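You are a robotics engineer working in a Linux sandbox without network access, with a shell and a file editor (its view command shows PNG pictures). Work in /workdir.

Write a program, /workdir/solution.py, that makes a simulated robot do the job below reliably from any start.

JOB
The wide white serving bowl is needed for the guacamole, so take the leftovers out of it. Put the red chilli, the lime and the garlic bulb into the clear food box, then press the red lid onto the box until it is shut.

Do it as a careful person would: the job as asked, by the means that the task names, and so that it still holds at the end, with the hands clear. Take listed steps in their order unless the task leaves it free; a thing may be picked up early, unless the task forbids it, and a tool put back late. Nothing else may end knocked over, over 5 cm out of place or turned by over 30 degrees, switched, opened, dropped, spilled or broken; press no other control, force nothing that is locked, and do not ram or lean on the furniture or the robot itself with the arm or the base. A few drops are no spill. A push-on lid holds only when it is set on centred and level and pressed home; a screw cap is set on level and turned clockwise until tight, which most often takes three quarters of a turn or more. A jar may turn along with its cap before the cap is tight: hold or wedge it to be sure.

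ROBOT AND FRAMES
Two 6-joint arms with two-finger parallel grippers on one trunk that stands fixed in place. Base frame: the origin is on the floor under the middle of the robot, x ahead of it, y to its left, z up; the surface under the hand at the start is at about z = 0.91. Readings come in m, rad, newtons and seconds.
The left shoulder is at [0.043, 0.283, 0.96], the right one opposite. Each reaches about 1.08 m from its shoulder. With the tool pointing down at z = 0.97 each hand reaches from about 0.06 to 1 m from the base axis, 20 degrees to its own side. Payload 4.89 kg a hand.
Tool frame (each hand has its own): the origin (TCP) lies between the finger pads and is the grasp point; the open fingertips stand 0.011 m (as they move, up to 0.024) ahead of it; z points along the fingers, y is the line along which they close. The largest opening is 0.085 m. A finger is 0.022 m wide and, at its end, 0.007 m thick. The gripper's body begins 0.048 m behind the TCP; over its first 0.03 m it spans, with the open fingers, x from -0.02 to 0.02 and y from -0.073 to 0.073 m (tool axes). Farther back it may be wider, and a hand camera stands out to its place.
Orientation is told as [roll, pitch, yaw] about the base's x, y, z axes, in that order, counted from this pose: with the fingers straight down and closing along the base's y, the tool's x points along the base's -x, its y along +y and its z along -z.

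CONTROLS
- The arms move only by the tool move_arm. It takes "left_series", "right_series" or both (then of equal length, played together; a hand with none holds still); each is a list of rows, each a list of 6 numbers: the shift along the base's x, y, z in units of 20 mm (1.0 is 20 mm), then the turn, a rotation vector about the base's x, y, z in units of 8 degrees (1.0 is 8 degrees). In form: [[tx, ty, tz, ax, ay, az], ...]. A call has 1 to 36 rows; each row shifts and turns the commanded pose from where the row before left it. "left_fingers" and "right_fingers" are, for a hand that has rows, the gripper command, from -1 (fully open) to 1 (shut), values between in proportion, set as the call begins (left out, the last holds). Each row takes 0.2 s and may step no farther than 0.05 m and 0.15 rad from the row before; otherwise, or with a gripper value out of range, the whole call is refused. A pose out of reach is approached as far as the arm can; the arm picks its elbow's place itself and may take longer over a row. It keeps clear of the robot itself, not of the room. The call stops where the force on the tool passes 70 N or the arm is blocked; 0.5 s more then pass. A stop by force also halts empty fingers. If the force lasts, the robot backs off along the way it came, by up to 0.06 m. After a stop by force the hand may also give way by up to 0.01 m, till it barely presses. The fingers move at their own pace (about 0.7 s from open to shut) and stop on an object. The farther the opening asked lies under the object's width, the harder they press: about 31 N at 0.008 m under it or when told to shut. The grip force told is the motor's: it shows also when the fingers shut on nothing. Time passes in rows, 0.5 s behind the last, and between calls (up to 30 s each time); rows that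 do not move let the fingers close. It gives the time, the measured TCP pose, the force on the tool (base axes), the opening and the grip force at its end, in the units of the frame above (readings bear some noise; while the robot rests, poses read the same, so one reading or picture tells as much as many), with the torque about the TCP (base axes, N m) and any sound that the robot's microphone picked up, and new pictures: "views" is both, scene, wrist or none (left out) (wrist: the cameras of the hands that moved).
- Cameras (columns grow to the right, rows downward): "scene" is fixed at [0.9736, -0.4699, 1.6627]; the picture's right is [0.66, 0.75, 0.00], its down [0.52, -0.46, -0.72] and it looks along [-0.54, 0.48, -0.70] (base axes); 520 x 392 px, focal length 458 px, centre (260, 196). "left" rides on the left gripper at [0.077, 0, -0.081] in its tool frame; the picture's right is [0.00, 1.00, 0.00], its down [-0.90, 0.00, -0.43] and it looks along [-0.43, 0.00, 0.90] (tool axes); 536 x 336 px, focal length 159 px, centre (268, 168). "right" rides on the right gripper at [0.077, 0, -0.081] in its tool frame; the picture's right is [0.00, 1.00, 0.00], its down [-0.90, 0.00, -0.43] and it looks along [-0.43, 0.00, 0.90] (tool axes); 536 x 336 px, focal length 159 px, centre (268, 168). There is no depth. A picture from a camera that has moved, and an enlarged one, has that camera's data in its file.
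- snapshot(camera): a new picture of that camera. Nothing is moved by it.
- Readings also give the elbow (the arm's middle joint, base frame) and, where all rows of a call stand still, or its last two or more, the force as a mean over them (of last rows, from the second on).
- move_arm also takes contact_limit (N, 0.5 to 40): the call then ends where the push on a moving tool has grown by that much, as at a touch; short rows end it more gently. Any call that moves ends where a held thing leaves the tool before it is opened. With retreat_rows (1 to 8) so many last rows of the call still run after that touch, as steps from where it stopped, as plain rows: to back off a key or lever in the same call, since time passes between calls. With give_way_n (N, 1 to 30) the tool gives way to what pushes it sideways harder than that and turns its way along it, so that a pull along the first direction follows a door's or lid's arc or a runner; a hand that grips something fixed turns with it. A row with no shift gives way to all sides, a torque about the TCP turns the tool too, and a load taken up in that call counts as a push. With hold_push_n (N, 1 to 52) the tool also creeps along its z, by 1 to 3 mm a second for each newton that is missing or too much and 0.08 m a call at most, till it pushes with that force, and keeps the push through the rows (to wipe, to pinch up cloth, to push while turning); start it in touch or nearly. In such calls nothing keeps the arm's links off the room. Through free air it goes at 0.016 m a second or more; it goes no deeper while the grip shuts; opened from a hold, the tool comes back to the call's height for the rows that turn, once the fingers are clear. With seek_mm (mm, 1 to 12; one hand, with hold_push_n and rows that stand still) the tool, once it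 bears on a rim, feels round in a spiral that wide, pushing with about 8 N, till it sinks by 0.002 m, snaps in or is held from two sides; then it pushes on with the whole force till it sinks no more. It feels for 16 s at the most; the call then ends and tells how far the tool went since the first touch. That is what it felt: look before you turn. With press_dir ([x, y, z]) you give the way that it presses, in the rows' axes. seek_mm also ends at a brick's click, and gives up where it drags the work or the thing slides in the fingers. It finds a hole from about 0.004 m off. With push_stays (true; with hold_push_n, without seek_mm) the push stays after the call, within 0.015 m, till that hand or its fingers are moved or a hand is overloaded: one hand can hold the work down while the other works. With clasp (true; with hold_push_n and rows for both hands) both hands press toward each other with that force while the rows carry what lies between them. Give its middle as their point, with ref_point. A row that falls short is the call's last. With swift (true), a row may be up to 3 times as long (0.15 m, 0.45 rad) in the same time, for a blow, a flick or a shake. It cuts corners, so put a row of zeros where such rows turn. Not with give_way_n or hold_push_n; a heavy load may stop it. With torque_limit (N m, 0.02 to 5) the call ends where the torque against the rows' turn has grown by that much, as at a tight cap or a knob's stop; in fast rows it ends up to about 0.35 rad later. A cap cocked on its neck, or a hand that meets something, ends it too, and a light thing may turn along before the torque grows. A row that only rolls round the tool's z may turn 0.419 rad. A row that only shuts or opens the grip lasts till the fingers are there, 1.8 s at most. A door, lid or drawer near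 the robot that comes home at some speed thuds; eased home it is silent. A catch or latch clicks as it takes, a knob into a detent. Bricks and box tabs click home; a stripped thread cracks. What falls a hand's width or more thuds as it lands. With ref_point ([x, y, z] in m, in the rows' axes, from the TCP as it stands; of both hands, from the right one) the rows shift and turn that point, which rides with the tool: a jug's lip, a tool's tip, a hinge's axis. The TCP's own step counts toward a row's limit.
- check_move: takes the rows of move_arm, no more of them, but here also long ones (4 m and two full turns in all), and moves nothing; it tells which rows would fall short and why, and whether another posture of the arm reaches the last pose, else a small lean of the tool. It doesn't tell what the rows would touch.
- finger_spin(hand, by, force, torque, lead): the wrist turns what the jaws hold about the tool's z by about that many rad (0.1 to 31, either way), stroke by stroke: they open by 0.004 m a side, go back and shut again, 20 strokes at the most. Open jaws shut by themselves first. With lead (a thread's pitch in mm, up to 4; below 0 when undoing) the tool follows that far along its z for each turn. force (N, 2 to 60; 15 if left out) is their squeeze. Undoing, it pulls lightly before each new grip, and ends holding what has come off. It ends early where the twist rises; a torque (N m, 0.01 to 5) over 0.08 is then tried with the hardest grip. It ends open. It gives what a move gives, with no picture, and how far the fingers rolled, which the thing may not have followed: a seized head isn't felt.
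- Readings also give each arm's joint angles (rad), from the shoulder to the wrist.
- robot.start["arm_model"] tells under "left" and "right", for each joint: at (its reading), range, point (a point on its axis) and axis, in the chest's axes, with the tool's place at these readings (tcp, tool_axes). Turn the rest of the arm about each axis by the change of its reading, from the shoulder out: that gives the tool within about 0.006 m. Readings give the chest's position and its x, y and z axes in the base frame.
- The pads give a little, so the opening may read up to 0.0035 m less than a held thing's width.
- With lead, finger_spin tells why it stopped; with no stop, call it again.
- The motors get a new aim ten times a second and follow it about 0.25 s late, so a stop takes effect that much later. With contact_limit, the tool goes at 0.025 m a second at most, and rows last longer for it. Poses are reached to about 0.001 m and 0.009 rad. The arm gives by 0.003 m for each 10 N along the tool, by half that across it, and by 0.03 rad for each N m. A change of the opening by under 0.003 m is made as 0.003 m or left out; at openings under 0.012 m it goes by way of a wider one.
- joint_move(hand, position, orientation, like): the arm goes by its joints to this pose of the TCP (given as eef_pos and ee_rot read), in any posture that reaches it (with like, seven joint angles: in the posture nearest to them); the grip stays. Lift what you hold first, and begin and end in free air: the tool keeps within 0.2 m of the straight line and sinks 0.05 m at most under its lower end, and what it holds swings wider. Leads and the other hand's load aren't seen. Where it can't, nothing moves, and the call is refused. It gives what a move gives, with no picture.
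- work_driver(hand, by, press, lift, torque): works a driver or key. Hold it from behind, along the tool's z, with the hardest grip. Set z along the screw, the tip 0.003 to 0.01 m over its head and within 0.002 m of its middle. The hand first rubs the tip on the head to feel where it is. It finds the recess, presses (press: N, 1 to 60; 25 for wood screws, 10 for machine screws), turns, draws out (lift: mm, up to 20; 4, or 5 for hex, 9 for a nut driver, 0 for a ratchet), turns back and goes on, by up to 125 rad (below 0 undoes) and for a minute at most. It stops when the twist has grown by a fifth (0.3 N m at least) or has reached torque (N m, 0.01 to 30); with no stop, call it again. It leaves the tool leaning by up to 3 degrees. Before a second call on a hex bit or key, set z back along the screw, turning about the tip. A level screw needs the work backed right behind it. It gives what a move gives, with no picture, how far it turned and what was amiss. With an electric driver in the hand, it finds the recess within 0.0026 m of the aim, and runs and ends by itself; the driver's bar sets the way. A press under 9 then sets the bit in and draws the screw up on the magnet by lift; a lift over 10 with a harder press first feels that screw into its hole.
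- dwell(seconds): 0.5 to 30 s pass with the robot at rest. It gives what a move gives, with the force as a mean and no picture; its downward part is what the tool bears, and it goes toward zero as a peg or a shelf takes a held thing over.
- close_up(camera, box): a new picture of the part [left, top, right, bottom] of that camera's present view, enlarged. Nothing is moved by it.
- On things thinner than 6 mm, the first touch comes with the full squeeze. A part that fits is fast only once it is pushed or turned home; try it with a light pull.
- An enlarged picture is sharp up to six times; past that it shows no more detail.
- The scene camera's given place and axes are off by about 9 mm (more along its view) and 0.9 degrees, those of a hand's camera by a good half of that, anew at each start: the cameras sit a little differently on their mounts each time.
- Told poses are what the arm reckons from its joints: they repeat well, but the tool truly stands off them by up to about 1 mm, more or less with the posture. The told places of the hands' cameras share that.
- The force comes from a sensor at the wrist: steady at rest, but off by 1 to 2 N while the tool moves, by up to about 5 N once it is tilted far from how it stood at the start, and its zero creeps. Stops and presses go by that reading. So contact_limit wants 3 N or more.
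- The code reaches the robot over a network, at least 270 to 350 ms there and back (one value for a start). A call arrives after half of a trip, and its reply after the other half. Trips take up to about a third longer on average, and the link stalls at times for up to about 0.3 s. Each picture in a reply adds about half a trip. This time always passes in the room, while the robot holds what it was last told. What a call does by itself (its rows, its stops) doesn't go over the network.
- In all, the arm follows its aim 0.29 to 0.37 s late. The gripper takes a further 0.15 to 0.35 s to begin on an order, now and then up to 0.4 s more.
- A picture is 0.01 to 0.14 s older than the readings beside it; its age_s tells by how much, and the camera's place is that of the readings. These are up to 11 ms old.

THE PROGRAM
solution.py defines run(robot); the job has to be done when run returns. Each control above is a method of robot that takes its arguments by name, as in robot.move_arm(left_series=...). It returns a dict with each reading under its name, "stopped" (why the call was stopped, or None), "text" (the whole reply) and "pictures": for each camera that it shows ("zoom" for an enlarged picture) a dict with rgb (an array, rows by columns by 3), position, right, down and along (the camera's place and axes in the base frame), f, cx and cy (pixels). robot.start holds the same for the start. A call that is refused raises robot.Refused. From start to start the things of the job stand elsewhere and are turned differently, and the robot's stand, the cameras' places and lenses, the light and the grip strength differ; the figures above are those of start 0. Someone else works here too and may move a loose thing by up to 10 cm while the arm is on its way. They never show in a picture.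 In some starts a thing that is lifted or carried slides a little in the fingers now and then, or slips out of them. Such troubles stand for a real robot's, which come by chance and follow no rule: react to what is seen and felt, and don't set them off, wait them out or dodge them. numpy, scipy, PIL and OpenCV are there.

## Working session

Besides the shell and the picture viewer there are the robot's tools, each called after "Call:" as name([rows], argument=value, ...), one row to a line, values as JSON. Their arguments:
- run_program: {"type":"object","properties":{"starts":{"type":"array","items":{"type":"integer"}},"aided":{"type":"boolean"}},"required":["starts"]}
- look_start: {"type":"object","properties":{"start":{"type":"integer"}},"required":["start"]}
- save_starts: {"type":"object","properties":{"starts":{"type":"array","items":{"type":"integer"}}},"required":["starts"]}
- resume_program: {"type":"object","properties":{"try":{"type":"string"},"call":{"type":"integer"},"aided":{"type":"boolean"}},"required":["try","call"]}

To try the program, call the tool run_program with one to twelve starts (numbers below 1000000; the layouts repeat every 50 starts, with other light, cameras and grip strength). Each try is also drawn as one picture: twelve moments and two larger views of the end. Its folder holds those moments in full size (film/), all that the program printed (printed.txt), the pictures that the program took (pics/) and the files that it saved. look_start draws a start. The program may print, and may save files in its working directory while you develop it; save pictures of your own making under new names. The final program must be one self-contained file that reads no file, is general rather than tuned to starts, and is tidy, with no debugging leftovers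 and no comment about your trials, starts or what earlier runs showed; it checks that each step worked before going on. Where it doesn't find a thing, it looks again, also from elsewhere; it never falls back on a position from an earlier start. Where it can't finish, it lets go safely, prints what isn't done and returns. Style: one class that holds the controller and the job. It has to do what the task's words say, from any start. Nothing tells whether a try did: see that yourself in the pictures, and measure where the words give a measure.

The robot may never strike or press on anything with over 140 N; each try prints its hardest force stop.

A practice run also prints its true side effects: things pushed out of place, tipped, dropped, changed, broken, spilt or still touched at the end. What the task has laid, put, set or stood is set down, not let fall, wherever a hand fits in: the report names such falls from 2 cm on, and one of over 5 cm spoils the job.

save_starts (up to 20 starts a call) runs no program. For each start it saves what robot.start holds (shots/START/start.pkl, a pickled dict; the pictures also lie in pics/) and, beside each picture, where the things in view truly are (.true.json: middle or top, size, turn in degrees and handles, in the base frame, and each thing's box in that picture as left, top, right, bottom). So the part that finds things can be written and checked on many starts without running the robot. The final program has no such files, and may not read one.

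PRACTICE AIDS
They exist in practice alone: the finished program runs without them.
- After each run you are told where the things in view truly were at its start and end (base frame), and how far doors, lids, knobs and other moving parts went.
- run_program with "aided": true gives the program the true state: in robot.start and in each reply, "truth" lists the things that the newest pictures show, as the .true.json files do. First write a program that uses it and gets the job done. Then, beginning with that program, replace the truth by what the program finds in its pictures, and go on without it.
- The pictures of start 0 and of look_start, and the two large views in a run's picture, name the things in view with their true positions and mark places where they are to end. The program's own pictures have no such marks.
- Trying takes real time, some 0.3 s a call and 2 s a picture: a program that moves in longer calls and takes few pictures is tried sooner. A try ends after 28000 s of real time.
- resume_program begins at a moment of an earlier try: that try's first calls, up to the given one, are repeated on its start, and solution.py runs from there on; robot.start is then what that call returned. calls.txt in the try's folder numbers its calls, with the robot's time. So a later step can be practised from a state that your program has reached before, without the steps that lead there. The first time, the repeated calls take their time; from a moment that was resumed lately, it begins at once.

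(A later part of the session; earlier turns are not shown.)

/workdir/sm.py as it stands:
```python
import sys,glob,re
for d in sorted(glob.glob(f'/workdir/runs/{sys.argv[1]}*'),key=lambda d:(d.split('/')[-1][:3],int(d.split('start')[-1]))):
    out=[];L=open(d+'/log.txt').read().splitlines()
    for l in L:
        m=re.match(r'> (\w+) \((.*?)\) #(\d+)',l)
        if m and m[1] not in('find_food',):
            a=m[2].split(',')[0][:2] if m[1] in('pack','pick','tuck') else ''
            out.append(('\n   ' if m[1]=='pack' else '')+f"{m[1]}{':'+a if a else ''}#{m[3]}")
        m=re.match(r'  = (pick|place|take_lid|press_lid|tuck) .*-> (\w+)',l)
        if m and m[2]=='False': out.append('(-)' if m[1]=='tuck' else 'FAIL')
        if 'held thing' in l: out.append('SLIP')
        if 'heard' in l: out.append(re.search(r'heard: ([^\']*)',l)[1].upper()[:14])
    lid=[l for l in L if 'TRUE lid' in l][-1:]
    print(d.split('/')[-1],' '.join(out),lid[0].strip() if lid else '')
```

```bash
cd /workdir && sed -n 860,1324p main.py
```

```text
        asked = min(width + 0.006, self.opening(hand))
        while asked > max(width - 0.014, 0.006):
            asked -= FINGER_STEP
            self.set_fingers(hand, asked)
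            if self.grip_force(hand) > 1:
                missing = (force - self.grip_force(hand)) / GRIP_STIFFNESS
                if missing > FINGER_STEP / 4:
                    if missing < FINGER_STEP:
                        self.set_fingers(hand, asked + FINGER_STEP)
                    self.set_fingers(hand, asked - missing)
                if self.grip_force(hand) > force / 2:
                    return True
        return False

    def pick(self, name, hand, grasp):
        """Takes a food up, after a last look that it has not moved; tells whether it is in the hand."""
        food, axes, back = self.foods[name], grasp.axes, APPROACH * grasp.axes[:, 2]
        self.travel(hand, grasp.position - back, axes, opening=grasp.opening)
        seen = self.spot(name, self.close_up(hand, food.centre, 0.08), food.centre, 0.012)
        if seen is None:
            return False
        trim = (seen.centre - food.centre) * (0.5, 0.5, 0)
        food.centre, position = food.centre + trim, grasp.position + trim
        if self.move(hand, (position - back, axes), (position - back / 8, axes), step=0.005, touch=4):
            self.move(hand, (position, axes), step=0.0015, touch=3)
        if (position - self.pose(hand)[0]) @ axes[:, 2] < 0.005:
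            if self.squeeze(hand, grasp.width, GRIP_FORCE[name]):
                self.held = Record(name=name, hand=hand, pose=self.within(food, *self.pose(hand)), taken_at=self.aim[hand])
                self.shift(hand, -back, step=0.012)
                if self.still_holding():
                    return True
            self.set_fingers(hand, grasp.opening)
        self.move(hand, (position - back, axes), step=0.012)
        return False

    def set_aside(self, wanted, hand):
        """Moves the food that crowds another most round the bowl's axis, so that it comes to rest as it did before."""
        point = self.point_on(wanted, self.foods[wanted], 0.024 * (wanted == "chilli"))
        others = [name for name, food in self.foods.items() if name != wanted and self.vessel_at(food.centre) == "bowl"]
        name = min(others, key=lambda name: np.linalg.norm(self.foods[name].centre - point) - RADIUS[name])
        centre, grasp = self.foods[name].centre, self.plan_grasp(name, hand)
        middle, best = self.things["bowl"].position, Record(score=-np.inf)
        for angle in np.radians(np.arange(50, 311, 10)):
            spin = self.turn(angle * UP)
            position, place = (middle + spin @ (spot - middle) for spot in (grasp.position, centre))
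            room = min(self.room_at(name, position, spin @ grasp.axes, grasp.width, grasp.width + RELEASE_GAP), self.food_clearance(place, name) - RADIUS[name])
            score = np.linalg.norm(place - point) + 6 * min(room, 0.002)
            if score > best.score and self.can_approach(hand, position, spin @ grasp.axes):
                best = Record(score=score, spin=spin)
        if not np.isfinite(best.score) or not self.pick(name, hand, grasp):
            return
        position, axes = self.held.taken_at
        position, axes = middle + best.spin @ (position - middle), best.spin @ axes
        self.move(hand, (position - APPROACH * axes[:, 2], axes))
        if self.still_holding():
            self.move(hand, (position - 0.002 * UP, axes), step=0.005, touch=3)
            self.release()
            self.move(hand, (position - APPROACH * axes[:, 2], axes), step=0.012)

    def release(self):
        if self.still_holding():
            self.set_fingers(self.held.hand, self.opening(self.held.hand) + RELEASE_GAP)
        self.held = None

    def let_go(self):
        """Puts whatever is held back where it was taken."""
        if self.still_holding():
            hand, (position, axes) = self.held.hand, self.held.taken_at
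            self.travel(hand, *self.reachable(hand, position - APPROACH * axes[:, 2], axes))
            self.move(hand, (position - 0.003 * UP, axes), step=0.005, touch=3)
            self.release()
            self.shift(hand, -0.04 * axes[:, 2], step=0.012)

    def still_holding(self):
        """Checks the grip, and notes where the hand is in case the load has left it."""
        held = self.held
        if held is None:
            return False
        if held.name in FOODS:
            self.foods[held.name] = self.carried(held.pose, *self.pose(held.hand))
        else:
            self.things["lid"] = self.lid_in_hand(*self.pose(held.hand))
        if self.grip_force(held.hand) < 1 or self.opening(held.hand) < 0.006:
            self.held = None
        return self.held is not None

    def relief(self, ignore, margin):
        """A function that tells how low a rigid set of points can come over places in the box, keeping a margin sideways."""
        x, y, _ = self.things["box"].position
        grid = self.grid((x - 0.16, x + 0.16, y - 0.16, y + 0.16), 0.001, 0)
        heights = np.where(self.outward("bowl", grid) < 0.008, BOWL_RIM, np.interp(self.outward("box", grid) + margin, *INSIDES["box"].T))
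        for name, food in self.foods.items():
            for centre, radius in zip(*self.balls(name, food)) if name != ignore else ():
                inside = (radius + margin / 2) ** 2 - ((grid - centre)[..., :2] ** 2).sum(-1)
                heights = np.where(inside > 0, np.maximum(heights, centre[2] + np.sqrt(abs(inside))), heights)

        def lowest(points, places):
            cells = np.round((places[:, None, :2] + points[:, :2] - grid[0, 0, :2]) / 0.001).astype(int).clip(0, min(heights.shape) - 1)
            return (heights[cells[..., 0], cells[..., 1]] - points[:, 2]).max(1)

        return lowest

    def underside(self, name, food):
        """Points on the lower half of a food, from its middle."""
        centres, radii = self.balls(name, food)
        dips, ways = ((0.1, 0.8), 4) if name == "chilli" else ((0, 0.3, 0.6, 0.9, 1.2), 14)
        rays = [(np.cos(dip) * np.cos(way), np.cos(dip) * np.sin(way), -np.sin(dip))
                for dip in dips for way in self.heading(food.axis) + np.arange(ways) * 2 * np.pi / ways] + [(0, 0, -1)]
        return (centres[::2, None] + radii[::2, None, None] * np.array(rays)).reshape(-1, 3) - food.centre

    def plan_release(self):
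        """Where and how to set the held food down: lowest in the box, flat on its floor, and leaving room for what follows."""
        held, box = self.held, self.things["box"]
        name, thin = held.name, held.name == "chilli"
        opening = self.opening(held.hand) + RELEASE_GAP
        hand_points = self.hand_points(opening) - held.pose.centre
        lowest, snug = self.relief(name, 0.003), self.relief(name, 0.001)
        local = self.grid((-0.004, 0.005, -0.016, 0.017) if thin else (-0.044, 0.045, -0.012, 0.013), 0.002, 0).reshape(-1, 3)
        places = box.position + local @ box.axes.T
        wish = 0.7 * abs(local[:, 1]) if thin else 0.1 * abs(local[:, 0])
        if name == "lime" and "chilli" in self.foods:
            wish = 0.15 * (places - box.position) @ self.foods["chilli"].axis
        turns = [-self.heading(TOOL_DOWN @ held.pose.axis)] if thin else np.pi / 2 + np.radians([0, -15, 15, -30, 30])
        best = Record(cost=np.inf)
        for turn, flip, tilt in product(turns, (0, np.pi), self.tilts(8, 16, 24, 34)):
            axes = self.attitude(self.heading(box.axes[:, 0]) + turn + flip, box.axes @ tilt)
            food_points = self.underside(name, self.carried(held.pose, 0, axes))
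            heights = np.maximum(lowest(hand_points @ axes.T, places) + 0.002, snug(food_points, places))
            fall = heights + food_points[:, 2].min() - BOX_FLOOR
            perch = snug(food_points, places) + food_points[:, 2].min() - BOX_FLOOR
            costs = fall + 2 * np.maximum(fall - 0.012, 0) + 1.5 * perch - wish + 0.008 * np.linalg.norm(tilt)
            costs += 0.1 * thin * np.linalg.norm(np.cross(axes @ held.pose.axis, box.axes[:, 0]))
            costs += 0.0005 * abs(self.yaw_and_tilt(held.hand, box.position, axes)[0] - self.yaw_and_tilt(held.hand, *self.aim[held.hand])[0])
            k = costs.argmin()
            position = np.append(places[k, :2], heights[k]) - axes @ held.pose.centre
            over = position + (BOX_RIM + 0.015 - BOX_FLOOR - fall[k]) * UP
            if costs[k] < best.cost and self.reaches(held.hand, position, axes) and self.reaches(held.hand, over, axes):
                best = Record(cost=costs[k], position=position, over=over, axes=axes, opening=opening, fall=fall[k], perch=perch[k], local=local[k])
        if not np.isfinite(best.cost):
            raise RuntimeError("the box is out of reach")
        return best

    def check_grip(self):
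        """Measures how the held food lies between the fingers."""
        held = self.held
        position, axes = self.pose(held.hand)
        expected = self.carried(held.pose, position, axes)
        seen = self.spot(held.name, self.close_up(held.hand, expected.centre, HALF_LENGTH[held.name] + 0.02), expected.centre, 0.03, expected)
        if seen is not None:
            held.pose = self.within(seen, position, axes)

    def place(self):
        """Sets the held food down in the box; tells whether it stayed in the hand until then."""
        hand = self.held.hand
        for tries_left in reversed(range(4)):
            release = self.plan_release()
            self.look_down(hand, self.things["box"].position, BOX_RIM + 0.19, self.yaw_and_tilt(hand, release.position, release.axes)[0])
            if self.still_holding():
                self.inspect("box", hand)
            if not self.still_holding():
                return False
            self.check_grip()
            release, box = self.plan_release(), self.things["box"]
            self.travel(hand, release.over, release.axes)
            if not self.still_holding():
                return False
            in_place = self.measure("box", self.close_up(hand, box.position, 0.1)) and np.linalg.norm(self.things["box"].position - box.position) < 0.004
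            if not in_place and (self.things["box"] is not box or self.detect("box", self.view(hand, self.snapshot(hand)))):
                continue
            self.move(hand, (release.position, release.axes), step=0.004, touch=3)
            held_on = self.still_holding()
            if held_on and self.pose(hand)[0][2] - release.position[2] + release.fall < (0.022 if tries_left else 0.04):
                self.release()
            self.move(hand, (release.over, release.axes), step=0.01)
            if self.held is None:
                return held_on
        raise RuntimeError(f"there was no way to set the {self.held.name} down in the box")

    def tuck(self, name, tolerance):
        """Pushes the chilli toward a side of the box, or the lime toward an end; tells whether that was needed."""
        food, box, thin = self.foods[name], self.things["box"], name == "chilli"
        across = box.axes[:, int(thin)]
        way = across * np.copysign(1, across @ (food.centre - box.position))
        slack = TUCKED[name] - way @ (food.centre - box.position)
        if slack + 0.03 * thin * abs(food.axis @ way) < tolerance:
            return False
        hand, opening = self.handiest(food.centre + 0.07 * UP, "left"), 0.03 * thin
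        lead = self.extent(name, food, way) + (FINGER_HALF_WIDTH if thin else 0.013)
        lowest = self.relief(None, 0.002)
        starts = food.centre - (lead + np.arange(0.002, 0.022, 0.001))[:, None] * way
        ends = food.centre + (np.linspace(-0.002, slack, 6) - lead)[:, None] * way
        rest = self.relief(name, 0.002)
        best = Record(cost=np.inf)
        for flip, tilt in product((-np.pi / 2, np.pi / 2), self.tilts(6, 12, 24)):
            axes = self.attitude(self.heading(box.axes[:, 0]) + flip, box.axes @ tilt)
            tip = self.tip_ahead(opening) * axes[:, 2]
            points = self.hand_points(opening) @ axes.T - tip
            heights = np.maximum(lowest(points, starts), rest(points, ends).max()) + 0.002
            heights = np.maximum(heights, BOX_FLOOR + RADIUS[name] - 0.009)
            k = (heights - 0.2 * np.minimum(np.arange(len(starts)) * 0.001, 0.005)).argmin()
            start, end = (np.append(place[:2], heights[k]) - tip for place in (starts[k], ends[-1]))
            over = start + (BOX_RIM + 0.02 - heights[k]) * UP
            cost = heights[k] + 0.01 * np.linalg.norm(tilt)
            cost += 0.0003 * abs(self.yaw_and_tilt(hand, start, axes)[0] - self.yaw_and_tilt(hand, *self.aim[hand])[0])
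            if cost < best.cost and all(self.reaches(hand, position, axes) for position in (over, start, end)):
                best = Record(cost=cost, over=over, start=start, end=end, axes=axes, height=heights[k])
        if not np.isfinite(best.cost):
            return False
        self.travel(hand, best.over, best.axes, opening=opening)
        self.move(hand, (best.start, best.axes), step=0.004, touch=3)
        if self.pose(hand)[0][2] < best.start[2] + 0.004:
            self.move(hand, (np.append(best.end[:2], self.aim[hand][0][2]), best.axes), step=0.002, touch=4)
            self.shift(hand, -0.003 * way)
        self.shift(hand, (best.over[2] - self.aim[hand][0][2]) * UP, step=0.015)
        return True

    def carrier(self, name):
        """The left hand, unless the right one is much nearer to the farther of the food and the box."""
        far = {hand: max(np.linalg.norm((point - self.base[hand])[:2]) for point in (self.foods[name].centre, self.things["box"].position)) for hand in SIDE}
        return "right" if far["left"] > max(0.9, far["right"] + 0.03) else "left"

    def pack(self, name):
        """Brings one food into the box and moves it aside there if others are to follow."""
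        self.find_food(name, "bowl")
        for attempt in range(10):
            if self.vessel_at(self.foods[name].centre) == "box":
                break
            hand, picked = self.carrier(name), False
            grasp = self.plan_grasp(name, hand)
            crowded = sum(self.vessel_at(self.foods[other].centre) == "bowl" for other in self.foods) > 1 and self.vessel_at(grasp.position) == "bowl"
            if crowded and grasp.room < 0.001 and attempt % 3 < 2:
                self.set_aside(name, hand)
            else:
                picked = self.pick(name, hand, grasp)
            self.find_food(name, "box" if picked else "bowl", picked and self.place())
        if self.vessel_at(self.foods[name].centre) != "box":
            raise RuntimeError(f"the {name} could not be moved")
        self.undone.remove(name)
        for tolerance in (0.004, 0.011, 0.011) if name in TUCKED else ():
            if not self.tuck(name, tolerance):
                break
            self.find_food(name, "box", True)

    # ------------------------------------------------------------------ handling the lid

    @staticmethod
    def tool_for(grip, lid):
        """The tool's pose when it has a grip, given in the lid's frame, on the lid in this pose."""
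        return lid.position + lid.axes @ grip.position, lid.axes @ grip.axes

    def seat(self, end):
        """The pose of the lid on the box's rim, turned by `end` against the box."""
        box = self.things["box"]
        return Record(position=np.append(box.position[:2], BOX_RIM), axes=box.axes @ self.turn(end * UP))

    def off_seat(self):
        """How far the lid's corners lie from their places on the box, sideways and in height."""
        lid, corners = self.things["lid"], np.array([*product((-0.07, 0.07), (-0.035, 0.035), (0,))])
        seat = self.seat(np.pi * (lid.axes[:, 0] @ self.things["box"].axes[:, 0] < 0))
        gaps = lid.position - seat.position + corners @ (lid.axes - seat.axes).T
        return np.linalg.norm(gaps[:, :2], axis=1).max(), gaps[:, 2].max()

    def plan_pinch(self, view, avoid):
        """The hand and the grip on a long side of the lid's rim that let it be taken up and laid on the box most upright."""
        lid, best = self.things["lid"], Record(cost=np.inf)
        beside = self.grid((-0.03, 0.03, 0.06, 0.09), 0.0015, 0) @ lid.axes.T
        for hand, side, flip, lean, end in product(SIDE, (-1, 1), (0, np.pi), np.radians([0, -8, 8, -16, 16, -24, 24]), (0, np.pi)):
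            axes = self.attitude(flip, (0, lean, 0))
            tip = np.array([0, side * LID_GRIP, LID_PANEL + FINGER_HALF_WIDTH * abs(np.sin(lean))])
            grip = Record(position=tip - self.tip_ahead(LID_OPENING) * axes[:, 2], axes=axes)
            poses = [self.tool_for(grip, lid), self.tool_for(grip, self.seat(end))]
            if not all(self.reaches(hand, position + lift * UP, axes) for position, axes in poses for lift in (0, 0.025)):
                continue
            yaws = [self.yaw_and_tilt(hand, *pose)[0] for pose in poses]
            cost = 4 * abs(lean) + 0.2 * abs(yaws[1] - yaws[0]) + 0.6 * (side == avoid)
            cost += 0.3 * (1 - self.counter_texture(view, lid.position + side * beside)[1].mean())
            cost += 40 * max(0, 0.006 - self.clearance(self.hand_points(LID_OPENING) @ poses[0][1].T + poses[0][0], None).min())
            for yaw, (position, _) in zip(yaws, poses):
                cost += np.linalg.norm(position - self.base[hand]) + 0.04 * abs(yaw - self.middle_yaw(hand, position))
            if cost < best.cost:
                best = Record(cost=cost, hand=hand, side=side, grip=grip, end=end)
        if not np.isfinite(best.cost):
            raise RuntimeError("no hand reaches both the lid and the box")
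        return best

    def reachable(self, hand, position, axes):
        """The pose itself or, if the arm is too short for it, the same place with the tool leaning."""
        if self.reaches(hand, position, axes):
            return position, axes
        return self.leaning_pose(hand, position, self.yaw_and_tilt(hand, position, axes)[0])

    def take_lid(self, pinch):
        """Pinches the lid's rim, with the inner finger on its panel; tells whether the rim is between the fingers."""
        hand, lid = pinch.hand, self.things["lid"]
        position, axes = self.tool_for(pinch.grip, lid)
        self.make_room(hand, self.things["box"].position)
        self.travel(hand, *self.reachable(hand, position + 0.07 * lid.axes[:, 2], axes), opening=LID_OPENING)
        if not self.measure("lid", self.view(hand, self.snapshot(hand))) or np.linalg.norm(self.things["lid"].position - lid.position) > 0.015:
            return False
        lid = self.things["lid"]
        (position, axes), normal = self.tool_for(pinch.grip, lid), lid.axes[:, 2]
        depth = 0.004 if lid.position[2] == COUNTER else 0.002
        self.move(hand, (position + 0.045 * normal, axes))
        if self.move(hand, (position + 0.008 * normal, axes), step=0.005, touch=4):
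            self.move(hand, (position - depth * normal, axes), step=0.0012, touch=3)
            self.set_fingers(hand, 0)
            if abs(self.opening(hand) - LID_RIM_WIDTH) < 0.003:
                self.held = Record(name="lid", hand=hand, grip=pinch.grip, taken_at=self.aim[hand])
                return True
            self.set_fingers(hand, LID_OPENING)
        self.shift(hand, 0.04 * normal, step=0.012)
        return False

    def lid_in_hand(self, position, axes):
        """The pose of the held lid when the tool has this pose."""
        turned = axes @ self.held.grip.axes.T
        return Record(position=position - turned @ self.held.grip.position, axes=turned)

    def carry_lid(self, lid):
        """Brings the held lid level to a pose over the box, as low as the box and the bowl allow."""
        hand, start = self.held.hand, self.lid_in_hand(*self.aim[self.held.hand])
        rim, level = self.outline(*SHAPES["lid"].outline, 0.01)[0], self.turn(self.heading(start.axes[:, 0]) * UP)
        stations = [(start.position, start.axes), (start.position, level), (start.position + 0.6 * (lid.position - start.position), lid.axes), (lid.position, lid.axes)]
        for height in (BOX_RIM + 0.015, BOWL_RIM + 0.015):
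            goals = [self.reachable(hand, *self.tool_for(self.held.grip, Record(position=np.append(place[:2], max(height, place[2])), axes=axes)))
                     for place, axes in stations]
            passed = [self.lid_in_hand(*pose) for pose in self.path(hand, goals, 0.02)[4:]]
            if min(self.outward("bowl", pose.position + rim @ pose.axes.T).min() for pose in passed) > 0.008:
                break
        self.move(hand, *goals, step=0.03)

    def check_pinch(self, view):
        """Measures how the lid lies between the fingers; tells whether it is seen there."""
        position, axes = self.pose(self.held.hand)
        found = self.fit_outline("lid", [view], self.lid_in_hand(position, axes), range(6))
        if found.sure:
            self.held.grip = Record(position=(position - found.position) @ found.axes, axes=found.axes.T @ axes)
        return found.sure

    def lay_lid(self, end):
        """Lays the held lid on the box, aligned by a picture that shows both."""
        held, hand = self.held, self.held.hand
        for spread in (1, 1, 1.7, 1.7):
            box, beside = self.things["box"], self.seat(end)
            position, axes = self.tool_for(held.grip, beside)
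            beside.position += spread * (0.45 * (beside.position - position) - 0.018 * axes[:, 0]) * (1, 1, 0)
            self.carry_lid(beside)
            if not self.still_holding():
                return
            view = self.view(hand, self.snapshot(hand))
            if self.measure("box", view):
                if self.check_pinch(view) and np.linalg.norm(self.things["box"].position - box.position) < 0.012:
                    break
            elif not self.detect("box", view):
                self.locate("box", hand, (hand,))
        else:
            return self.let_go()
        position, axes = self.tool_for(held.grip, self.seat(end))
        self.move(hand, (np.append(position[:2], self.aim[hand][0][2] - 0.005), axes), (position + 0.001 * UP, axes), step=0.012)
        self.trim(hand, 0.0015)
        self.release()
        self.shift(hand, 0.025 * UP, step=0.012)

    def nudge_lid(self, hand):
        """Pushes a lid that hangs askew on the box from its low side, so that its high side drops over the rim as well."""
        lid, box = self.things["lid"], self.things["box"]
        slope, offset = lid.axes[:, 2] @ box.axes, (lid.position - box.position) @ box.axes
        k = 0 if abs(slope[0]) > 0.02 and abs(slope[1]) < 0.1 else 1
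        way = -box.axes[:, k] * np.copysign(1, slope[k] if abs(slope[k]) > 0.02 else offset[k])
        half = SHAPES["lid"].outline[k]
        edge = lid.position - half * way + (0.003 - half * abs(slope[k])) * UP
        hand, best = self.handiest(edge - 0.02 * way + 0.06 * UP, hand), Record(cost=np.inf)
        for flip, tilt in product((0, np.pi), self.tilts(8, 16, 26)):
            axes = self.attitude(self.heading(way) + flip, box.axes @ tilt)
            opening = 0.06 if k and abs(axes[2, 1]) < 0.01 else 0.01
            points = self.hand_points(opening) @ axes.T
            tips = points[points[:, 2] < points[:, 2].min() + 0.016]
            touching = edge - np.cross(UP, way) * (tips @ np.cross(UP, way)).mean() - way * (tips @ way).max() - UP * tips[:, 2].min()
            start = touching - 0.006 * way
            cost = 20 * np.linalg.norm(tilt) + abs(self.yaw_and_tilt(hand, start, axes)[0] - self.yaw_and_tilt(hand, *self.aim[hand])[0])
            clear = np.maximum(self.outward("bowl", start + points), (start + points)[:, 2] - BOWL_RIM).min() > 0.005
            if cost < best.cost and clear and self.reaches(hand, start + 0.04 * UP, axes):
                best = Record(cost=cost, start=start, touching=touching, axes=axes, opening=opening)
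        if np.isfinite(best.cost):
            self.travel(hand, best.start + 0.04 * UP, best.axes, opening=best.opening)
            if self.move(hand, (best.start, best.axes), step=0.004, touch=3):
                push = max(0.002, (box.position - lid.position) @ way) + 0.0015
                self.move(hand, (best.touching + push * way, best.axes), step=0.0015, touch=8)
                self.shift(hand, -0.004 * way)
            self.shift(hand, 0.04 * UP, step=0.015)

    def press_lid(self, hand):
        """Presses on the middle of the lid with shut fingers; tells whether it snapped home."""
        middle = np.append(self.things["lid"].position[:2], LID_SHUT + LID_PANEL)
        yaw = self.yaw_and_tilt(hand, *self.aim[hand])[0]
        axes = self.leaning_pose(hand, middle + 0.03 * UP, yaw, self.tip_ahead(0) * UP)[1]
        position = middle - self.tip_ahead(0) * axes[:, 2] + FINGER_HALF_WIDTH * abs(axes[2, 0]) * UP
        self.travel(hand, position + 0.03 * UP, axes, opening=0)
        self.heard = ""
        self.move(hand, (position - 0.025 * UP, axes), step=0.002, touch=LID_FORCE)
        home = self.pose(hand)[0][2] < position[2] + 0.003 and "snap" in self.heard
        self.move(hand, (position + 0.03 * UP, axes), step=0.008)
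        return home

    def close_box(self):
        """Lays the lid on the box, eases it over the rim and presses it; takes it up again if it slips away or will not snap."""
        hand, avoid, nudges, presses = "right", 0, 0, 0
        for _ in range(40):
            if "lid" in self.things:
                hand = self.handiest(self.things["lid"].position + 0.05 * UP, hand)
            view = self.locate("lid", hand)
            sideways, height = self.off_seat()
            on_box = sideways < 0.012 and -0.016 < height < 0.014
            if on_box and height > -0.005 and nudges < 4:
                nudges += 1
                self.nudge_lid(hand)
            elif on_box and presses < (2 if height < -0.005 else 1):
                presses += 1
                if self.press_lid(hand):
                    self.undone.remove("lid")
                    return
            else:
                pinch = self.plan_pinch(view, avoid)
                hand, avoid = pinch.hand, pinch.side
                if self.take_lid(pinch):
                    self.lay_lid(pinch.end)
                    avoid = nudges = presses = 0
        raise RuntimeError("the lid would not shut")

    # ------------------------------------------------------------------ the job

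    def look_around(self):
        """Calibrates the hand cameras on the counter's pattern and gets a first fix on the box, the bowl and the lid."""
        pictures = {hand: [self.robot.start["pictures"][hand]] for hand in SIDE}
        for stations in LOOKOUTS:
            for x, y, height, yaw in stations:
                self.play({hand: self.path(hand, [(np.array([x, side * y, COUNTER + height]), self.attitude(side * yaw))], 0.045) for hand, side in SIDE.items()})
                for hand in SIDE:
                    pictures[hand].append(self.snapshot(hand))
            if all([self.calibrate(hand, pictures[hand]) for hand in SIDE]):
                break
        views = [self.view(hand, picture) for hand in SIDE for picture in pictures[hand]]
        for name in SHAPES:
            found = self.search(name, views, WORK_AREA)
            if found.score > 0.55:
                self.things[name] = self.fit_outline(name, views, found)
        for name in INSIDES:
            if name not in self.things:
                self.locate(name, "left")

    def run(self):
        try:
            self.look_around()
            for name in FOODS:
                self.pack(name)
            self.close_box()
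        except (RuntimeError, self.robot.Refused) as trouble:
            print(f"Stopped, because {trouble}. Not done: {', '.join(self.undone)}.")
            self.let_go()
        for hand in SIDE:
            self.park(hand)


def run(robot):
    LeftoverPacker(robot).run()
```

```bash
cd /workdir && cat dev/wrap.py && cat lg.sh && cat mk.sh && python3 sm.py 021
```

```text
# ---- development wrapper
import time as _time, pickle as _pickle
_LOG = open("log.txt", "w")
def _fmt(v):
    if isinstance(v, np.ndarray):
        return str(np.round(v, 4).tolist()) if v.size <= 3 else (f"R(h={np.degrees(np.arctan2(v[1,0],v[0,0])):.1f},z={np.round(v[:,2],2).tolist()})" if v.shape == (3, 3) else f"arr{v.shape}")
    if isinstance(v, Record):
        return "view" if hasattr(v, "rgb") else "{" + " ".join(f"{k}={_fmt(x)}" for k, x in vars(v).items()) + "}"
    if isinstance(v, (float, np.floating)):
        return f"{v:.4f}"
    if isinstance(v, (tuple, list)):
        return "(" + ",".join(_fmt(x) for x in v[:4]) + ")"
        return "{" + " ".join(str(k) for k in v) + "}"
    return str(v)
class _Spy:
    def __init__(self, robot):
        self._r = robot; self.start = robot.start; self.Refused = robot.Refused; self.truth = {}; self.n = 0; self.t = 0; self.seen = set()
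    def __getattr__(self, name):
        def call(**kw):
            r = getattr(self._r, name)(**kw); self.n += 1; self.t = r.get("t", self.t)
            for x in r.get("truth") or []:
                key = (x.get("centre"), x.get("yaw"), x.get("tilt"))
                if x["name"] not in self.seen:
                    self.seen.add(x["name"]); print("      THING", x["name"], x.get("centre"), x.get("size"), x.get("foot_top_z"), file=_LOG)
                if x["name"] in ("chilli", "lime", "garlic bulb", "food box", "lid", "serving bowl") and self.truth.get(x["name"]) != key:
                    self.truth[x["name"]] = key; print(f"      TRUE {x['name']} {key}", file=_LOG)
            if name == "move_arm":
                h = "left" if "left_series" in kw else "right"
                heard = [l for l in r["text"].splitlines() if l.startswith("heard")]
                print(f"    #{self.n} t={self.t} {h[0]} rows={len(kw[h+'_series'])} {r[h+'_eef_pos']} {r[h+'_ee_rot']} w={r[h+'_width']}/{r[h+'_finger_force']} F={r[h+'_contact_force']} {str(r['stopped'] or '')[:48] + (r['stopped'] or '')[-_TAIL:]} {heard or ''}", file=_LOG)
            _LOG.flush()
            return r
        return call
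_DUMP = []; _TAIL = 1
def _trace(name):
    inner = getattr(LeftoverPacker, name)
    def outer(self, *a, **k):
        if name in _ENTER:
            print(f"> {name} {_fmt(a[:2])} #{self.robot.n}", file=_LOG)
        out = inner(self, *a, **k)
        if name == "check_pinch":
            g = self.held.grip; print("  grip", _fmt(g.position), np.round(np.degrees(Rotation.from_matrix(g.axes @ TOOL_DOWN).as_euler("ZYX")), 2), file=_LOG)
        print(f"  = {name} {a[0] if a and isinstance(a[0], str) else ''} -> {_fmt(out)}", file=_LOG); _LOG.flush()
        if name in ("spot", "fit_outline") and _SAVE:
            _DUMP.append((name, a, k, out, self.robot.n, dict(self.things), dict(self.robot.truth)))
        return out
    setattr(LeftoverPacker, name, outer)
_SAVE = True
_ENTER = ("pack", "pick", "place", "tuck", "find_food", "search_counter", "take_lid", "lay_lid", "nudge_lid", "press_lid", "let_go", "set_aside")
for _n in _ENTER + ("spot", "fit_outline", "plan_grasp", "plan_release", "calibrate", "plan_pinch", "check_pinch", "off_seat", "rough_lid"):
    if hasattr(LeftoverPacker, _n):
        _trace(_n)
def run(robot):
    packer = LeftoverPacker(_Spy(robot))
    try:
        packer.run()
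    finally:
        _pickle.dump((packer.tone, packer.mount, _DUMP), open("dump.pkl", "wb"))
        print("sim time", packer.robot.t, "calls", packer.robot.n)
#!/bin/sh
# lg.sh run from-pattern nlines
sed -n "/$2/,\$p" $(ls -d runs/$1 runs/$1* 2>/dev/null | head -1)/log.txt | grep -v "${4:-spot lime\|spot garlic\|fit_outline\|find_food}" | sed 's/: the force on the t.*/ TOUCH/; s/ (left hand)//; s/ (right hand)//; s/stopped in //; s/^ *//' | cut -c1-200 | head -$3
#!/bin/sh
cat /workdir/main.py /workdir/dev/wrap.py > /workdir/solution.py && python3 -m py_compile /workdir/solution.py
021_start1 
   pack:ch#9 set_aside#13 pick:li#13 FAIL set_aside#26 pick:ga#26 pick:ch#40 FAIL pick:ch#56 place#64 tuck:ch#77 tuck:ch#85 (-) 
   pack:li#85 pick:li#88 place#98 tuck:li#111 tuck:li#119 (-) 
   pack:ga#119 pick:ga#122 place#130 take_lid#146 lay_lid#152 nudge_lid#159 press_lid#166 SNAP TRUE lid ([0.712, -0.115, 0.969], -125.0, 0)
021_start2 
   pack:ch#9 set_aside#12 pick:li#12 set_aside#33 pick:ga#33 pick:ch#49 place#57 tuck:ch#70 tuck:ch#78 (-) 
   pack:li#78 let_go#108 TRUE lid ([0.58, -0.391, 0.918], -90.0, 0)
021_start3 
   pack:ch#9 set_aside#12 pick:ga#12 pick:ch#29 place#38 tuck:ch#51 tuck:ch#61 (-) 
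   pack:li#61 pick:li#71 place#81 tuck:li#94 tuck:li#104 (-) 
   pack:ga#104 pick:ga#107 place#115 take_lid#145 lay_lid#151 press_lid#159 SNAP TRUE lid ([0.826, -0.013, 0.969], -89.0, 0)
021_start4 
   pack:ch#9 set_aside#12 pick:li#12 FAIL set_aside#26 pick:ga#26 pick:ch#40 place#48 tuck:ch#61 tuck:ch#69 (-) 
   pack:li#69 pick:li#72 place#81 tuck:li#94 tuck:li#102 (-) 
   pack:ga#102 pick:ga#105 place#114 take_lid#142 lay_lid#149 press_lid#157 SNAP TRUE lid ([0.657, -0.156, 0.969], -14.0, 0)
021_start5 
   pack:ch#9 set_aside#13 pick:li#13 set_aside#32 pick:ga#32 pick:ch#59 SLIP FAIL pick:ch#73 place#82 tuck:ch#95 tuck:ch#103 (-) 
   pack:li#103 pick:li#121 place#131 tuck:li#144 tuck:li#152 (-) 
   pack:ga#152 pick:ga#165 place#172 SLIP FAIL search_counter#184 take_lid#191 lay_lid#197 SLIP take_lid#200 lay_lid#206 nudge_lid#213 press_lid#220 SNAP TRUE lid ([0.732, -0.102, 0.969], -157.0, 0)
021_start9 
   pack:ch#9 set_aside#12 pick:li#12 FAIL set_aside#25 pick:ga#25 SLIP THUD FAIL pick:ch#38 SLIP place#48 tuck:ch#61 tuck:ch#69 tuck:ch#77 (-) 
   pack:li#77 pick:li#80 SLIP place#90 tuck:li#103 (-) 
   pack:ga#103 pick:ga#106 place#113 take_lid#129 lay_lid#135 SLIP take_lid#138 lay_lid#144 press_lid#151 SNAP TRUE lid ([0.469, 0.063, 0.969], -92.0, 0)
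021_start13 
   pack:ch#9 set_aside#12 pick:li#12 FAIL set_aside#25 pick:ga#25 pick:ch#42 place#50 tuck:ch#63 tuck:ch#71 (-) 
   pack:li#71 pick:li#74 SLIP place#83 tuck:li#96 tuck:li#104 tuck:li#112 
   pack:ga#120 pick:ga#123 SLIP FAIL pick:ga#135 place#142 take_lid#158 lay_lid#164 nudge_lid#171 press_lid#178 SNAP TRUE lid ([0.442, 0.137, 0.969], -77.0, 0)
021_start21 
   pack:ch#9 set_aside#13 pick:li#13 FAIL set_aside#26 pick:ga#26 SLIP FAIL pick:ch#40 place#48 tuck:ch#61 tuck:ch#71 (-) 
   pack:li#71 pick:li#74 place#84 tuck:li#97 tuck:li#107 (-) 
   pack:ga#107 pick:ga#110 place#121 take_lid#151 lay_lid#157 nudge_lid#165 press_lid#172 SNAP TRUE lid ([0.8, -0.127, 0.969], -170.0, 0)
```

```bash
cd /workdir && ./lg.sh 021_start1 "> pack (chilli" 70 zzz | cut -c1-220
```

```text
> pack (chilli) #9
> find_food (chilli,bowl) #9
#10 t=20.3 r rows=11 [0.4196, -0.5592, 1.1899] [0.004, 0.0, 0.003] w=0.0853/0.1 F=[0.1, 0.5, 0.1]  
THING blue glass mixing bowl [1.057, 0.081, 0.964] [0.241, 0.241, 0.108] [0.91, 1.018]
THING big avocado half [0.964, -0.103, 0.955] [0.115, 0.073, 0.039] [0.935, 0.974]
#11 t=22.4 l rows=6 [0.6982, 0.2056, 1.1074] [0.0, 0.004, 1.401] w=0.0853/0.0 F=[-0.1, 0.2, 0.1]  
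= fit_outline bowl -> {position=[0.6922, 0.151, 1.009] axes=R(h=-0.1,z=[0.0, 0.0, 1.0]) share=0.6462 sure=True}
= fit_outline bowl -> {position=[0.6922, 0.151, 1.009] axes=R(h=-0.1,z=[0.0, 0.0, 1.0]) share=0.6415 sure=True}
= spot chilli -> {centre=[0.6929, 0.1533, 0.9264] axis=[-0.3181, -0.948, 0.0141] bow=[-0.0216, 0.0073, 0.0] error=0.0004}
= spot lime -> {centre=[0.6677, 0.1744, 0.9409] axis=[-0.8176, 0.5757, -0.0068] bow=[-0.0, -0.0, 0.0] error=0.0006}
= spot garlic bulb -> {centre=[0.6397, 0.132, 0.9532] axis=[-0.6443, 0.7648, 0.0] bow=[-0.0, -0.0, 0.0] error=0.0013}
= find_food chilli -> None
= plan_grasp chilli -> {score=-0.0141 position=[0.689, 0.1419, 0.945] axes=R(h=-108.5,z=[0.0, 0.0, -1.0]) opening=0.0270 width=0.0170 room=-0.0102}
> set_aside (chilli,left) #13
= plan_grasp lime -> {score=-0.0126 position=[0.668, 0.1729, 0.952] axes=R(h=84.7,z=[-0.02, 0.14, -0.99]) opening=0.0794 width=0.0554 room=0.0010}
> pick (lime,left) #13
#14 t=33.0 l rows=25 [0.6704, 0.1571, 1.0509] [-0.038, 0.131, -1.66] w=0.0792/0.0 F=[0.1, 0.5, -0.2]  
= spot lime -> {centre=[0.6667, 0.1752, 0.9416] axis=[-0.7801, 0.6257, 0.0027] bow=[-0.0, -0.0, 0.0] error=0.0007}
#16 t=38.3 l rows=19 [0.6681, 0.1708, 0.9647] [-0.038, 0.131, -1.658] w=0.0792/0.0 F=[0.2, 0.3, 0.5]  
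#17 t=41.0 l rows=9 [0.6678, 0.1729, 0.9523] [-0.037, 0.131, -1.658] w=0.0792/0.1 F=[0.4, -0.1, 0.0]  
TRUE chilli ([0.691, 0.154, 0.927], -107.0, 14)
TRUE lime ([0.664, 0.177, 0.941], -32.0, 1)
TRUE garlic bulb ([0.644, 0.133, 0.948], -39.0, 42)
TRUE serving bowl ([0.688, 0.151, 0.96], -89.0, 0)
#18 t=42.5 l rows=1 [0.6684, 0.1723, 0.9549] [-0.031, 0.131, -1.658] w=0.0597/4.6 F=[-0.1, 0.1, 7.9]  
TRUE chilli ([0.687, 0.151, 0.93], -113.0, 10)
TRUE lime ([0.663, 0.178, 0.942], -34.0, 1)
TRUE garlic bulb ([0.643, 0.133, 0.948], -37.0, 42)
#19 t=44.8 l rows=1 [0.6687, 0.1721, 0.9541] [-0.028, 0.131, -1.66] w=0.0629/1.5 F=[-0.2, -0.4, 0.5]  
TRUE chilli ([0.688, 0.15, 0.93], -112.0, 13)
TRUE lime ([0.665, 0.177, 0.943], -35.0, 2)
#20 t=46.4 l rows=1 [0.6695, 0.1717, 0.9566] [-0.021, 0.131, -1.658] w=0.0592/7.5 F=[2.7, -1.7, 5.6]  
TRUE chilli ([0.689, 0.149, 0.931], -111.0, 13)
TRUE lime ([0.665, 0.177, 0.941], -35.0, 0)
#21 t=49.2 l rows=9 [0.6711, 0.1587, 1.0507] [-0.035, 0.134, -1.66] w=0.0568/0.2 F=[0.4, 0.0, -0.3]  
#22 t=50.9 l rows=1 [0.6712, 0.1587, 1.0508] [-0.035, 0.134, -1.66] w=0.08/0.1 F=[0.4, 0.0, -0.2]  
#23 t=52.1 l rows=1 [0.6695, 0.1594, 1.0517] [-0.035, 0.134, -1.669] w=0.08/0.1 F=[0.4, -0.2, -0.2]  
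= pick lime -> False
= set_aside chilli -> None
> find_food (chilli,bowl) #23
#24 t=54.0 l rows=5 [0.6869, 0.0939, 1.1085] [-0.003, 0.004, -1.667] w=0.08/0.1 F=[-0.2, 0.3, 0.2]  
= fit_outline bowl -> {position=[0.6859, 0.149, 1.009] axes=R(h=-0.4,z=[0.0, 0.0, 1.0]) share=0.6385 sure=True}
= fit_outline bowl -> {position=[0.6859, 0.149, 1.009] axes=R(h=-0.1,z=[0.0, 0.0, 1.0]) share=0.6462 sure=True}
= spot chilli -> {centre=[0.6872, 0.1483, 0.9265] axis=[-0.3726, -0.928, 0.0053] bow=[0.3595, -0.1332, 0.0] error=0.0004}
= spot lime -> {centre=[0.6664, 0.1754, 0.9411] axis=[-0.7755, 0.6314, -0.0001] bow=[-0.0, -0.0, 0.0] error=0.0006}
= spot garlic bulb -> {centre=[0.6369, 0.1338, 0.9487] axis=[-0.5072, 0.8618, 0.0] bow=[-0.0, -0.0, 0.0] error=0.0016}
= find_food chilli -> None
= plan_grasp chilli -> {score=-0.0150 position=[0.6899, 0.1377, 0.9441] axes=R(h=-110.6,z=[-0.3, -0.06, -0.95]) opening=0.0270 width=0.0170 room=-0.0061}
> set_aside (chilli,left) #26
= plan_grasp garlic bulb -> {score=-0.0075 position=[0.6377, 0.1323, 0.9605] axes=R(h=-149.5,z=[-0.07, 0.12, -0.99]) opening=0.0760 width=0.0520 room=0.0062}
> pick (garlic bulb,left) #26
#27 t=61.8 l rows=19 [0.6446, 0.1197, 1.0607] [0.141, 0.005, 0.531] w=0.076/0.0 F=[-0.1, 0.2, 0.2]  
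= spot garlic bulb -> {centre=[0.6354, 0.1296, 0.9524] axis=[0.0837, -0.9965, 0.0] bow=[0.0, 0.0, -0.0] error=0.0012}
#29 t=67.1 l rows=19 [0.6385, 0.1281, 0.9745] [0.141, 0.005, 0.531] w=0.076/0.1 F=[-0.1, 0.3, 0.5]  
#30 t=69.8 l rows=9 [0.6376, 0.13, 0.9617] [0.141, 0.005, 0.531] w=0.076/0.0 F=[0.2, 0.7, 0.3]  
TRUE garlic bulb ([0.643, 0.134, 0.948], -38.0, 42)
#31 t=71.4 l rows=1 [0.6376, 0.13, 0.9619] [0.14, -0.003, 0.53] w=0.0551/0.2 F=[-0.2, 0.6, 0.3]  
#32 t=72.8 l rows=1 [0.6376, 0.1299, 0.962] [0.142, 0.005, 0.531] w=0.0551/14.2 F=[-0.7, -0.2, 0.3]  
TRUE garlic bulb ([0.65, 0.122, 1.047], -38.0, 42)
#33 t=75.5 l rows=9 [0.6443, 0.1183, 1.0605] [0.142, 0.005, 0.531] w=0.0551/13.9 F=[-0.3, 0.6, -0.9]  
= pick garlic bulb -> True
TRUE garlic bulb ([0.711, 0.187, 1.047], 162.0, 42)
#34 t=80.8 l rows=22 [0.7149, 0.1931, 1.0609] [0.138, 0.003, -2.262] w=0.0551/14.1 F=[-0.1, -0.5, 0.1]  
TRUE chilli ([0.687, 0.149, 0.931], -114.0, 19)
TRUE lime ([0.664, 0.178, 0.941], -35.0, 0)
TRUE garlic bulb ([0.721, 0.18, 0.955], 164.0, 36)
#35 t=86.0 l rows=21 [0.7249, 0.1854, 0.9685] [0.136, 0.002, -2.264] w=0.0548/14.0 F=[0.2, -0.3, 0.0] row 21 TOUCH
TRUE garlic bulb ([0.726, 0.177, 0.948], 156.0, 28)
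#36 t=87.5 l rows=1 [0.7249, 0.1854, 0.9689] [0.136, 0.002, -2.264] w=0.0641/0.1 F=[-0.2, -0.2, 0.4]  
#37 t=90.0 l rows=8 [0.7146, 0.1935, 1.0601] [0.136, 0.002, -2.264] w=0.0641/0.0 F=[0.0, -0.2, 0.3]  
```

```bash
cd /workdir && ./lg.sh 021_start1 "#37 t=" 75 "fit_outline" | cut -c1-220
```

```text
#37 t=90.0 l rows=8 [0.7146, 0.1935, 1.0601] [0.136, 0.002, -2.264] w=0.0641/0.0 F=[0.0, -0.2, 0.3]  
= set_aside chilli -> None
> find_food (chilli,bowl) #37
#38 t=92.0 l rows=5 [0.6494, 0.106, 1.108] [-0.002, 0.002, -2.262] w=0.0641/0.1 F=[-0.5, 0.2, 0.5]  
= spot chilli -> {centre=[0.6851, 0.1484, 0.9266] axis=[-0.4172, -0.9088, 0.0038] bow=[0.4313, -0.1768, 0.0] error=0.0004}
= spot lime -> {centre=[0.6661, 0.1758, 0.9405] axis=[-0.7818, 0.6236, -0.0025] bow=[-0.0, -0.0, 0.0] error=0.0005}
= spot garlic bulb -> {centre=[0.7279, 0.1796, 0.9496] axis=[-0.7053, 0.7089, 0.0] bow=[-0.0, -0.0, 0.0] error=0.0007}
= find_food chilli -> None
= plan_grasp chilli -> {score=0.0010 position=[0.6751, 0.1244, 0.9451] axes=R(h=-114.7,z=[0.0, 0.0, -1.0]) opening=0.0330 width=0.0170 room=0.0055}
> pick (chilli,left) #40
#41 t=100.6 l rows=27 [0.6745, 0.1264, 1.046] [0.0, 0.003, 1.134] w=0.0331/0.1 F=[0.3, -0.1, 0.6]  
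= spot chilli -> {centre=[0.6873, 0.1507, 0.9265] axis=[-0.4267, -0.9044, -0.0042] bow=[0.2675, -0.1208, 0.0] error=0.0009}
#43 t=106.0 l rows=19 [0.6761, 0.1276, 0.9578] [0.002, 0.003, 1.133] w=0.0328/0.0 F=[0.0, 0.4, 0.9]  
#44 t=108.9 l rows=9 [0.6765, 0.1276, 0.9449] [0.002, 0.003, 1.133] w=0.0328/0.0 F=[0.1, 0.2, 0.5]  
#45 t=110.4 l rows=1 [0.6765, 0.1276, 0.9449] [0.002, 0.003, 1.133] w=0.02/0.1 F=[-0.2, 0.4, 0.7]  
TRUE chilli ([0.686, 0.15, 0.931], -115.0, 20)
TRUE garlic bulb ([0.726, 0.177, 0.948], 155.0, 28)
#46 t=112.2 l rows=1 [0.6765, 0.1276, 0.9449] [0.002, 0.003, 1.133] w=0.0171/0.1 F=[-0.2, 0.0, 0.7]  
TRUE chilli ([0.682, 0.151, 0.927], -104.0, 69)
TRUE lime ([0.661, 0.178, 0.941], -39.0, 0)
#47 t=114.0 l rows=1 [0.6765, 0.1276, 0.9449] [0.002, 0.003, 1.133] w=0.0116/22.6 F=[-0.2, 0.1, 0.7]  
TRUE chilli ([0.688, 0.149, 0.926], -104.0, 137)
#48 t=116.8 l rows=9 [0.6759, 0.1277, 1.0447] [0.0, 0.003, 1.133] w=0.0136/0.1 F=[-0.2, 0.3, -0.1]  
#49 t=118.5 l rows=1 [0.6759, 0.1277, 1.0447] [0.0, 0.003, 1.133] w=0.0336/0.1 F=[-0.3, 0.3, 0.2]  
#50 t=119.7 l rows=1 [0.6759, 0.1277, 1.0447] [0.002, 0.003, 1.133] w=0.0336/0.0 F=[-0.2, 0.2, -0.1]  
= pick chilli -> False
> find_food (chilli,bowl) #50
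#51 t=121.7 l rows=5 [0.7085, 0.2033, 1.1081] [0.0, 0.005, 1.133] w=0.0336/0.1 F=[-0.4, 0.0, 0.6]  
THING steel measuring spoon [0.845, 0.52, 0.919] [0.125, 0.03, 0.019] [0.91, 0.929]
THING avocado cube [1.075, 0.101, 0.935] [0.027, 0.035, 0.02] [0.917, 0.953]
THING dish of diced onion [0.94, 0.52, 0.933] [0.09, 0.088, 0.046] [0.91, 0.956]
#54 t=124.1 l rows=1 [0.7128, 0.2062, 1.1084] [0.002, 0.005, 1.133] w=0.0336/0.0 F=[-0.7, 0.1, 0.1]  
= spot chilli -> {centre=[0.6885, 0.1477, 0.9262] axis=[-0.242, -0.9701, -0.0195] bow=[0.3861, -0.0846, 0.0] error=0.0007}
= spot lime -> {centre=[0.6636, 0.176, 0.9398] axis=[0.8084, -0.5884, 0.019] bow=[0.0, 0.0, -0.0] error=0.0007}
= spot garlic bulb -> {centre=[0.7282, 0.1784, 0.9472] axis=[-0.4967, -0.8679, 0.0] bow=[0.0, -0.0, 0.0] error=0.0008}
= find_food chilli -> None
= plan_grasp chilli -> {score=0.0011 position=[0.6852, 0.1289, 0.9443] axes=R(h=-104.0,z=[0.0, 0.0, -1.0]) opening=0.0330 width=0.0170 room=0.0047}
> pick (chilli,left) #56
#57 t=127.6 l rows=5 [0.6847, 0.1308, 1.0444] [0.0, -0.003, 1.323] w=0.0336/0.2 F=[-0.3, 0.1, 0.7]  
= spot chilli -> {centre=[0.688, 0.148, 0.9261] axis=[-0.2432, -0.9686, -0.0513] bow=[0.4499, -0.0952, 0.0] error=0.0005}
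#59 t=133.1 l rows=19 [0.6844, 0.131, 0.956] [0.0, -0.002, 1.321] w=0.0336/0.1 F=[-0.5, 0.3, 0.7]  
#60 t=135.8 l rows=9 [0.6845, 0.1308, 0.9438] [0.0, -0.002, 1.321] w=0.0336/0.1 F=[-0.1, -0.2, 0.6]  
#61 t=137.3 l rows=1 [0.6846, 0.1308, 0.9439] [0.0, -0.002, 1.321] w=0.0197/0.1 F=[-0.1, 0.0, 0.7]  
TRUE chilli ([0.686, 0.149, 0.926], -99.0, 134)
#62 t=139.1 l rows=1 [0.6845, 0.1308, 0.9439] [0.0, -0.002, 1.321] w=0.0165/0.2 F=[-0.2, -0.1, 0.6]  
#63 t=140.8 l rows=1 [0.6846, 0.1308, 0.9439] [0.0, -0.002, 1.321] w=0.0157/8.0 F=[0.0, 0.1, 0.3]  
TRUE chilli ([0.686, 0.149, 1.026], -99.0, 133)
TRUE lime ([0.661, 0.178, 0.941], -41.0, 0)
TRUE garlic bulb ([0.725, 0.177, 0.948], 156.0, 28)
#64 t=143.6 l rows=9 [0.6848, 0.1309, 1.0434] [0.0, -0.002, 1.321] w=0.0157/7.8 F=[-0.5, 0.4, 0.4]  
= pick chilli -> True
> place () #64
= plan_release  -> {cost=0.0275 position=[0.6929, -0.1365, 0.9574] over=[0.6929, -0.1365, 1.0128] axes=R(h=-126.2,z=[0.0, 0.0, -1.0]) opening=0.0247 fall=0.0165 perch=0.0000 local=[-0.004, 0.0, 0.0]}
TRUE chilli ([0.721, -0.044, 1.061], -100.0, 133)
#65 t=146.2 l rows=7 [0.7188, -0.0619, 1.0791] [-0.003, 0.002, 1.298] w=0.0157/8.1 F=[0.0, 0.3, 0.3]  
TRUE chilli ([0.721, -0.043, 1.048], -100.0, 133)
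#66 t=147.4 l rows=1 [0.7193, -0.0615, 1.0665] [-0.003, 0.002, 1.298] w=0.0157/8.3 F=[-0.3, 0.3, 0.6]  
= spot lime -> None
= spot garlic bulb -> {centre=[0.6502, -0.1518, 0.9406] axis=[0.5721, 0.8202, 0.0] bow=[-0.0, 0.0, 0.0] error=0.0023}
= spot chilli -> {centre=[0.72, -0.0456, 1.047] axis=[-0.2188, -0.9709, -0.0971] bow=[0.6915, -0.1777, 0.0011] error=0.0009}
= plan_release  -> {cost=0.0212 position=[0.7149, -0.1109, 0.9577] over=[0.7149, -0.1109, 1.0176] axes=R(h=51.2,z=[0.0, 0.0, -1.0]) opening=0.0247 fall=0.0121 perch=0.0000 local=[-0.002, -0.004, 0.0]}
TRUE chilli ([0.705, -0.125, 0.999], 56.0, 133)
#70 t=156.3 l rows=29 [0.714, -0.1084, 1.0168] [-0.004, 0.005, -2.255] w=0.0157/8.2 F=[0.2, -0.2, -0.2]  
TRUE chilli ([0.705, -0.125, 0.939], 56.0, 133)
#72 t=160.8 l rows=15 [0.7142, -0.1089, 0.9568] [-0.004, 0.005, -2.255] w=0.0157/7.8 F=[-0.2, 0.4, 0.5]  
TRUE chilli ([0.702, -0.123, 0.922], 59.0, 137)
#73 t=162.5 l rows=1 [0.7142, -0.1089, 0.9569] [-0.002, 0.005, -2.255] w=0.0249/0.1 F=[-0.2, 0.1, 0.4]  
#74 t=164.6 l rows=6 [0.714, -0.1085, 1.0168] [-0.002, 0.005, -2.255] w=0.0249/0.0 F=[-0.2, 0.0, 0.0]  
= place  -> True
> find_food (chilli,box) #74
#75 t=166.5 l rows=4 [0.6737, -0.1666, 1.0659] [0.065, 0.01, -2.253] w=0.0249/0.0 F=[0.1, 0.1, 0.2]  
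= spot chilli -> {centre=[0.7048, -0.1185, 0.9226] axis=[0.5424, 0.8398, -0.0239] bow=[-0.3565, 0.2129, 0.0] error=0.0013}
= spot lime -> None
= spot garlic bulb -> {centre=[0.7238, -0.0581, 0.9406] axis=[0.9992, 0.041, 0.0] bow=[-0.0, 0.0, 0.0] error=0.0021}
= find_food chilli -> None
```

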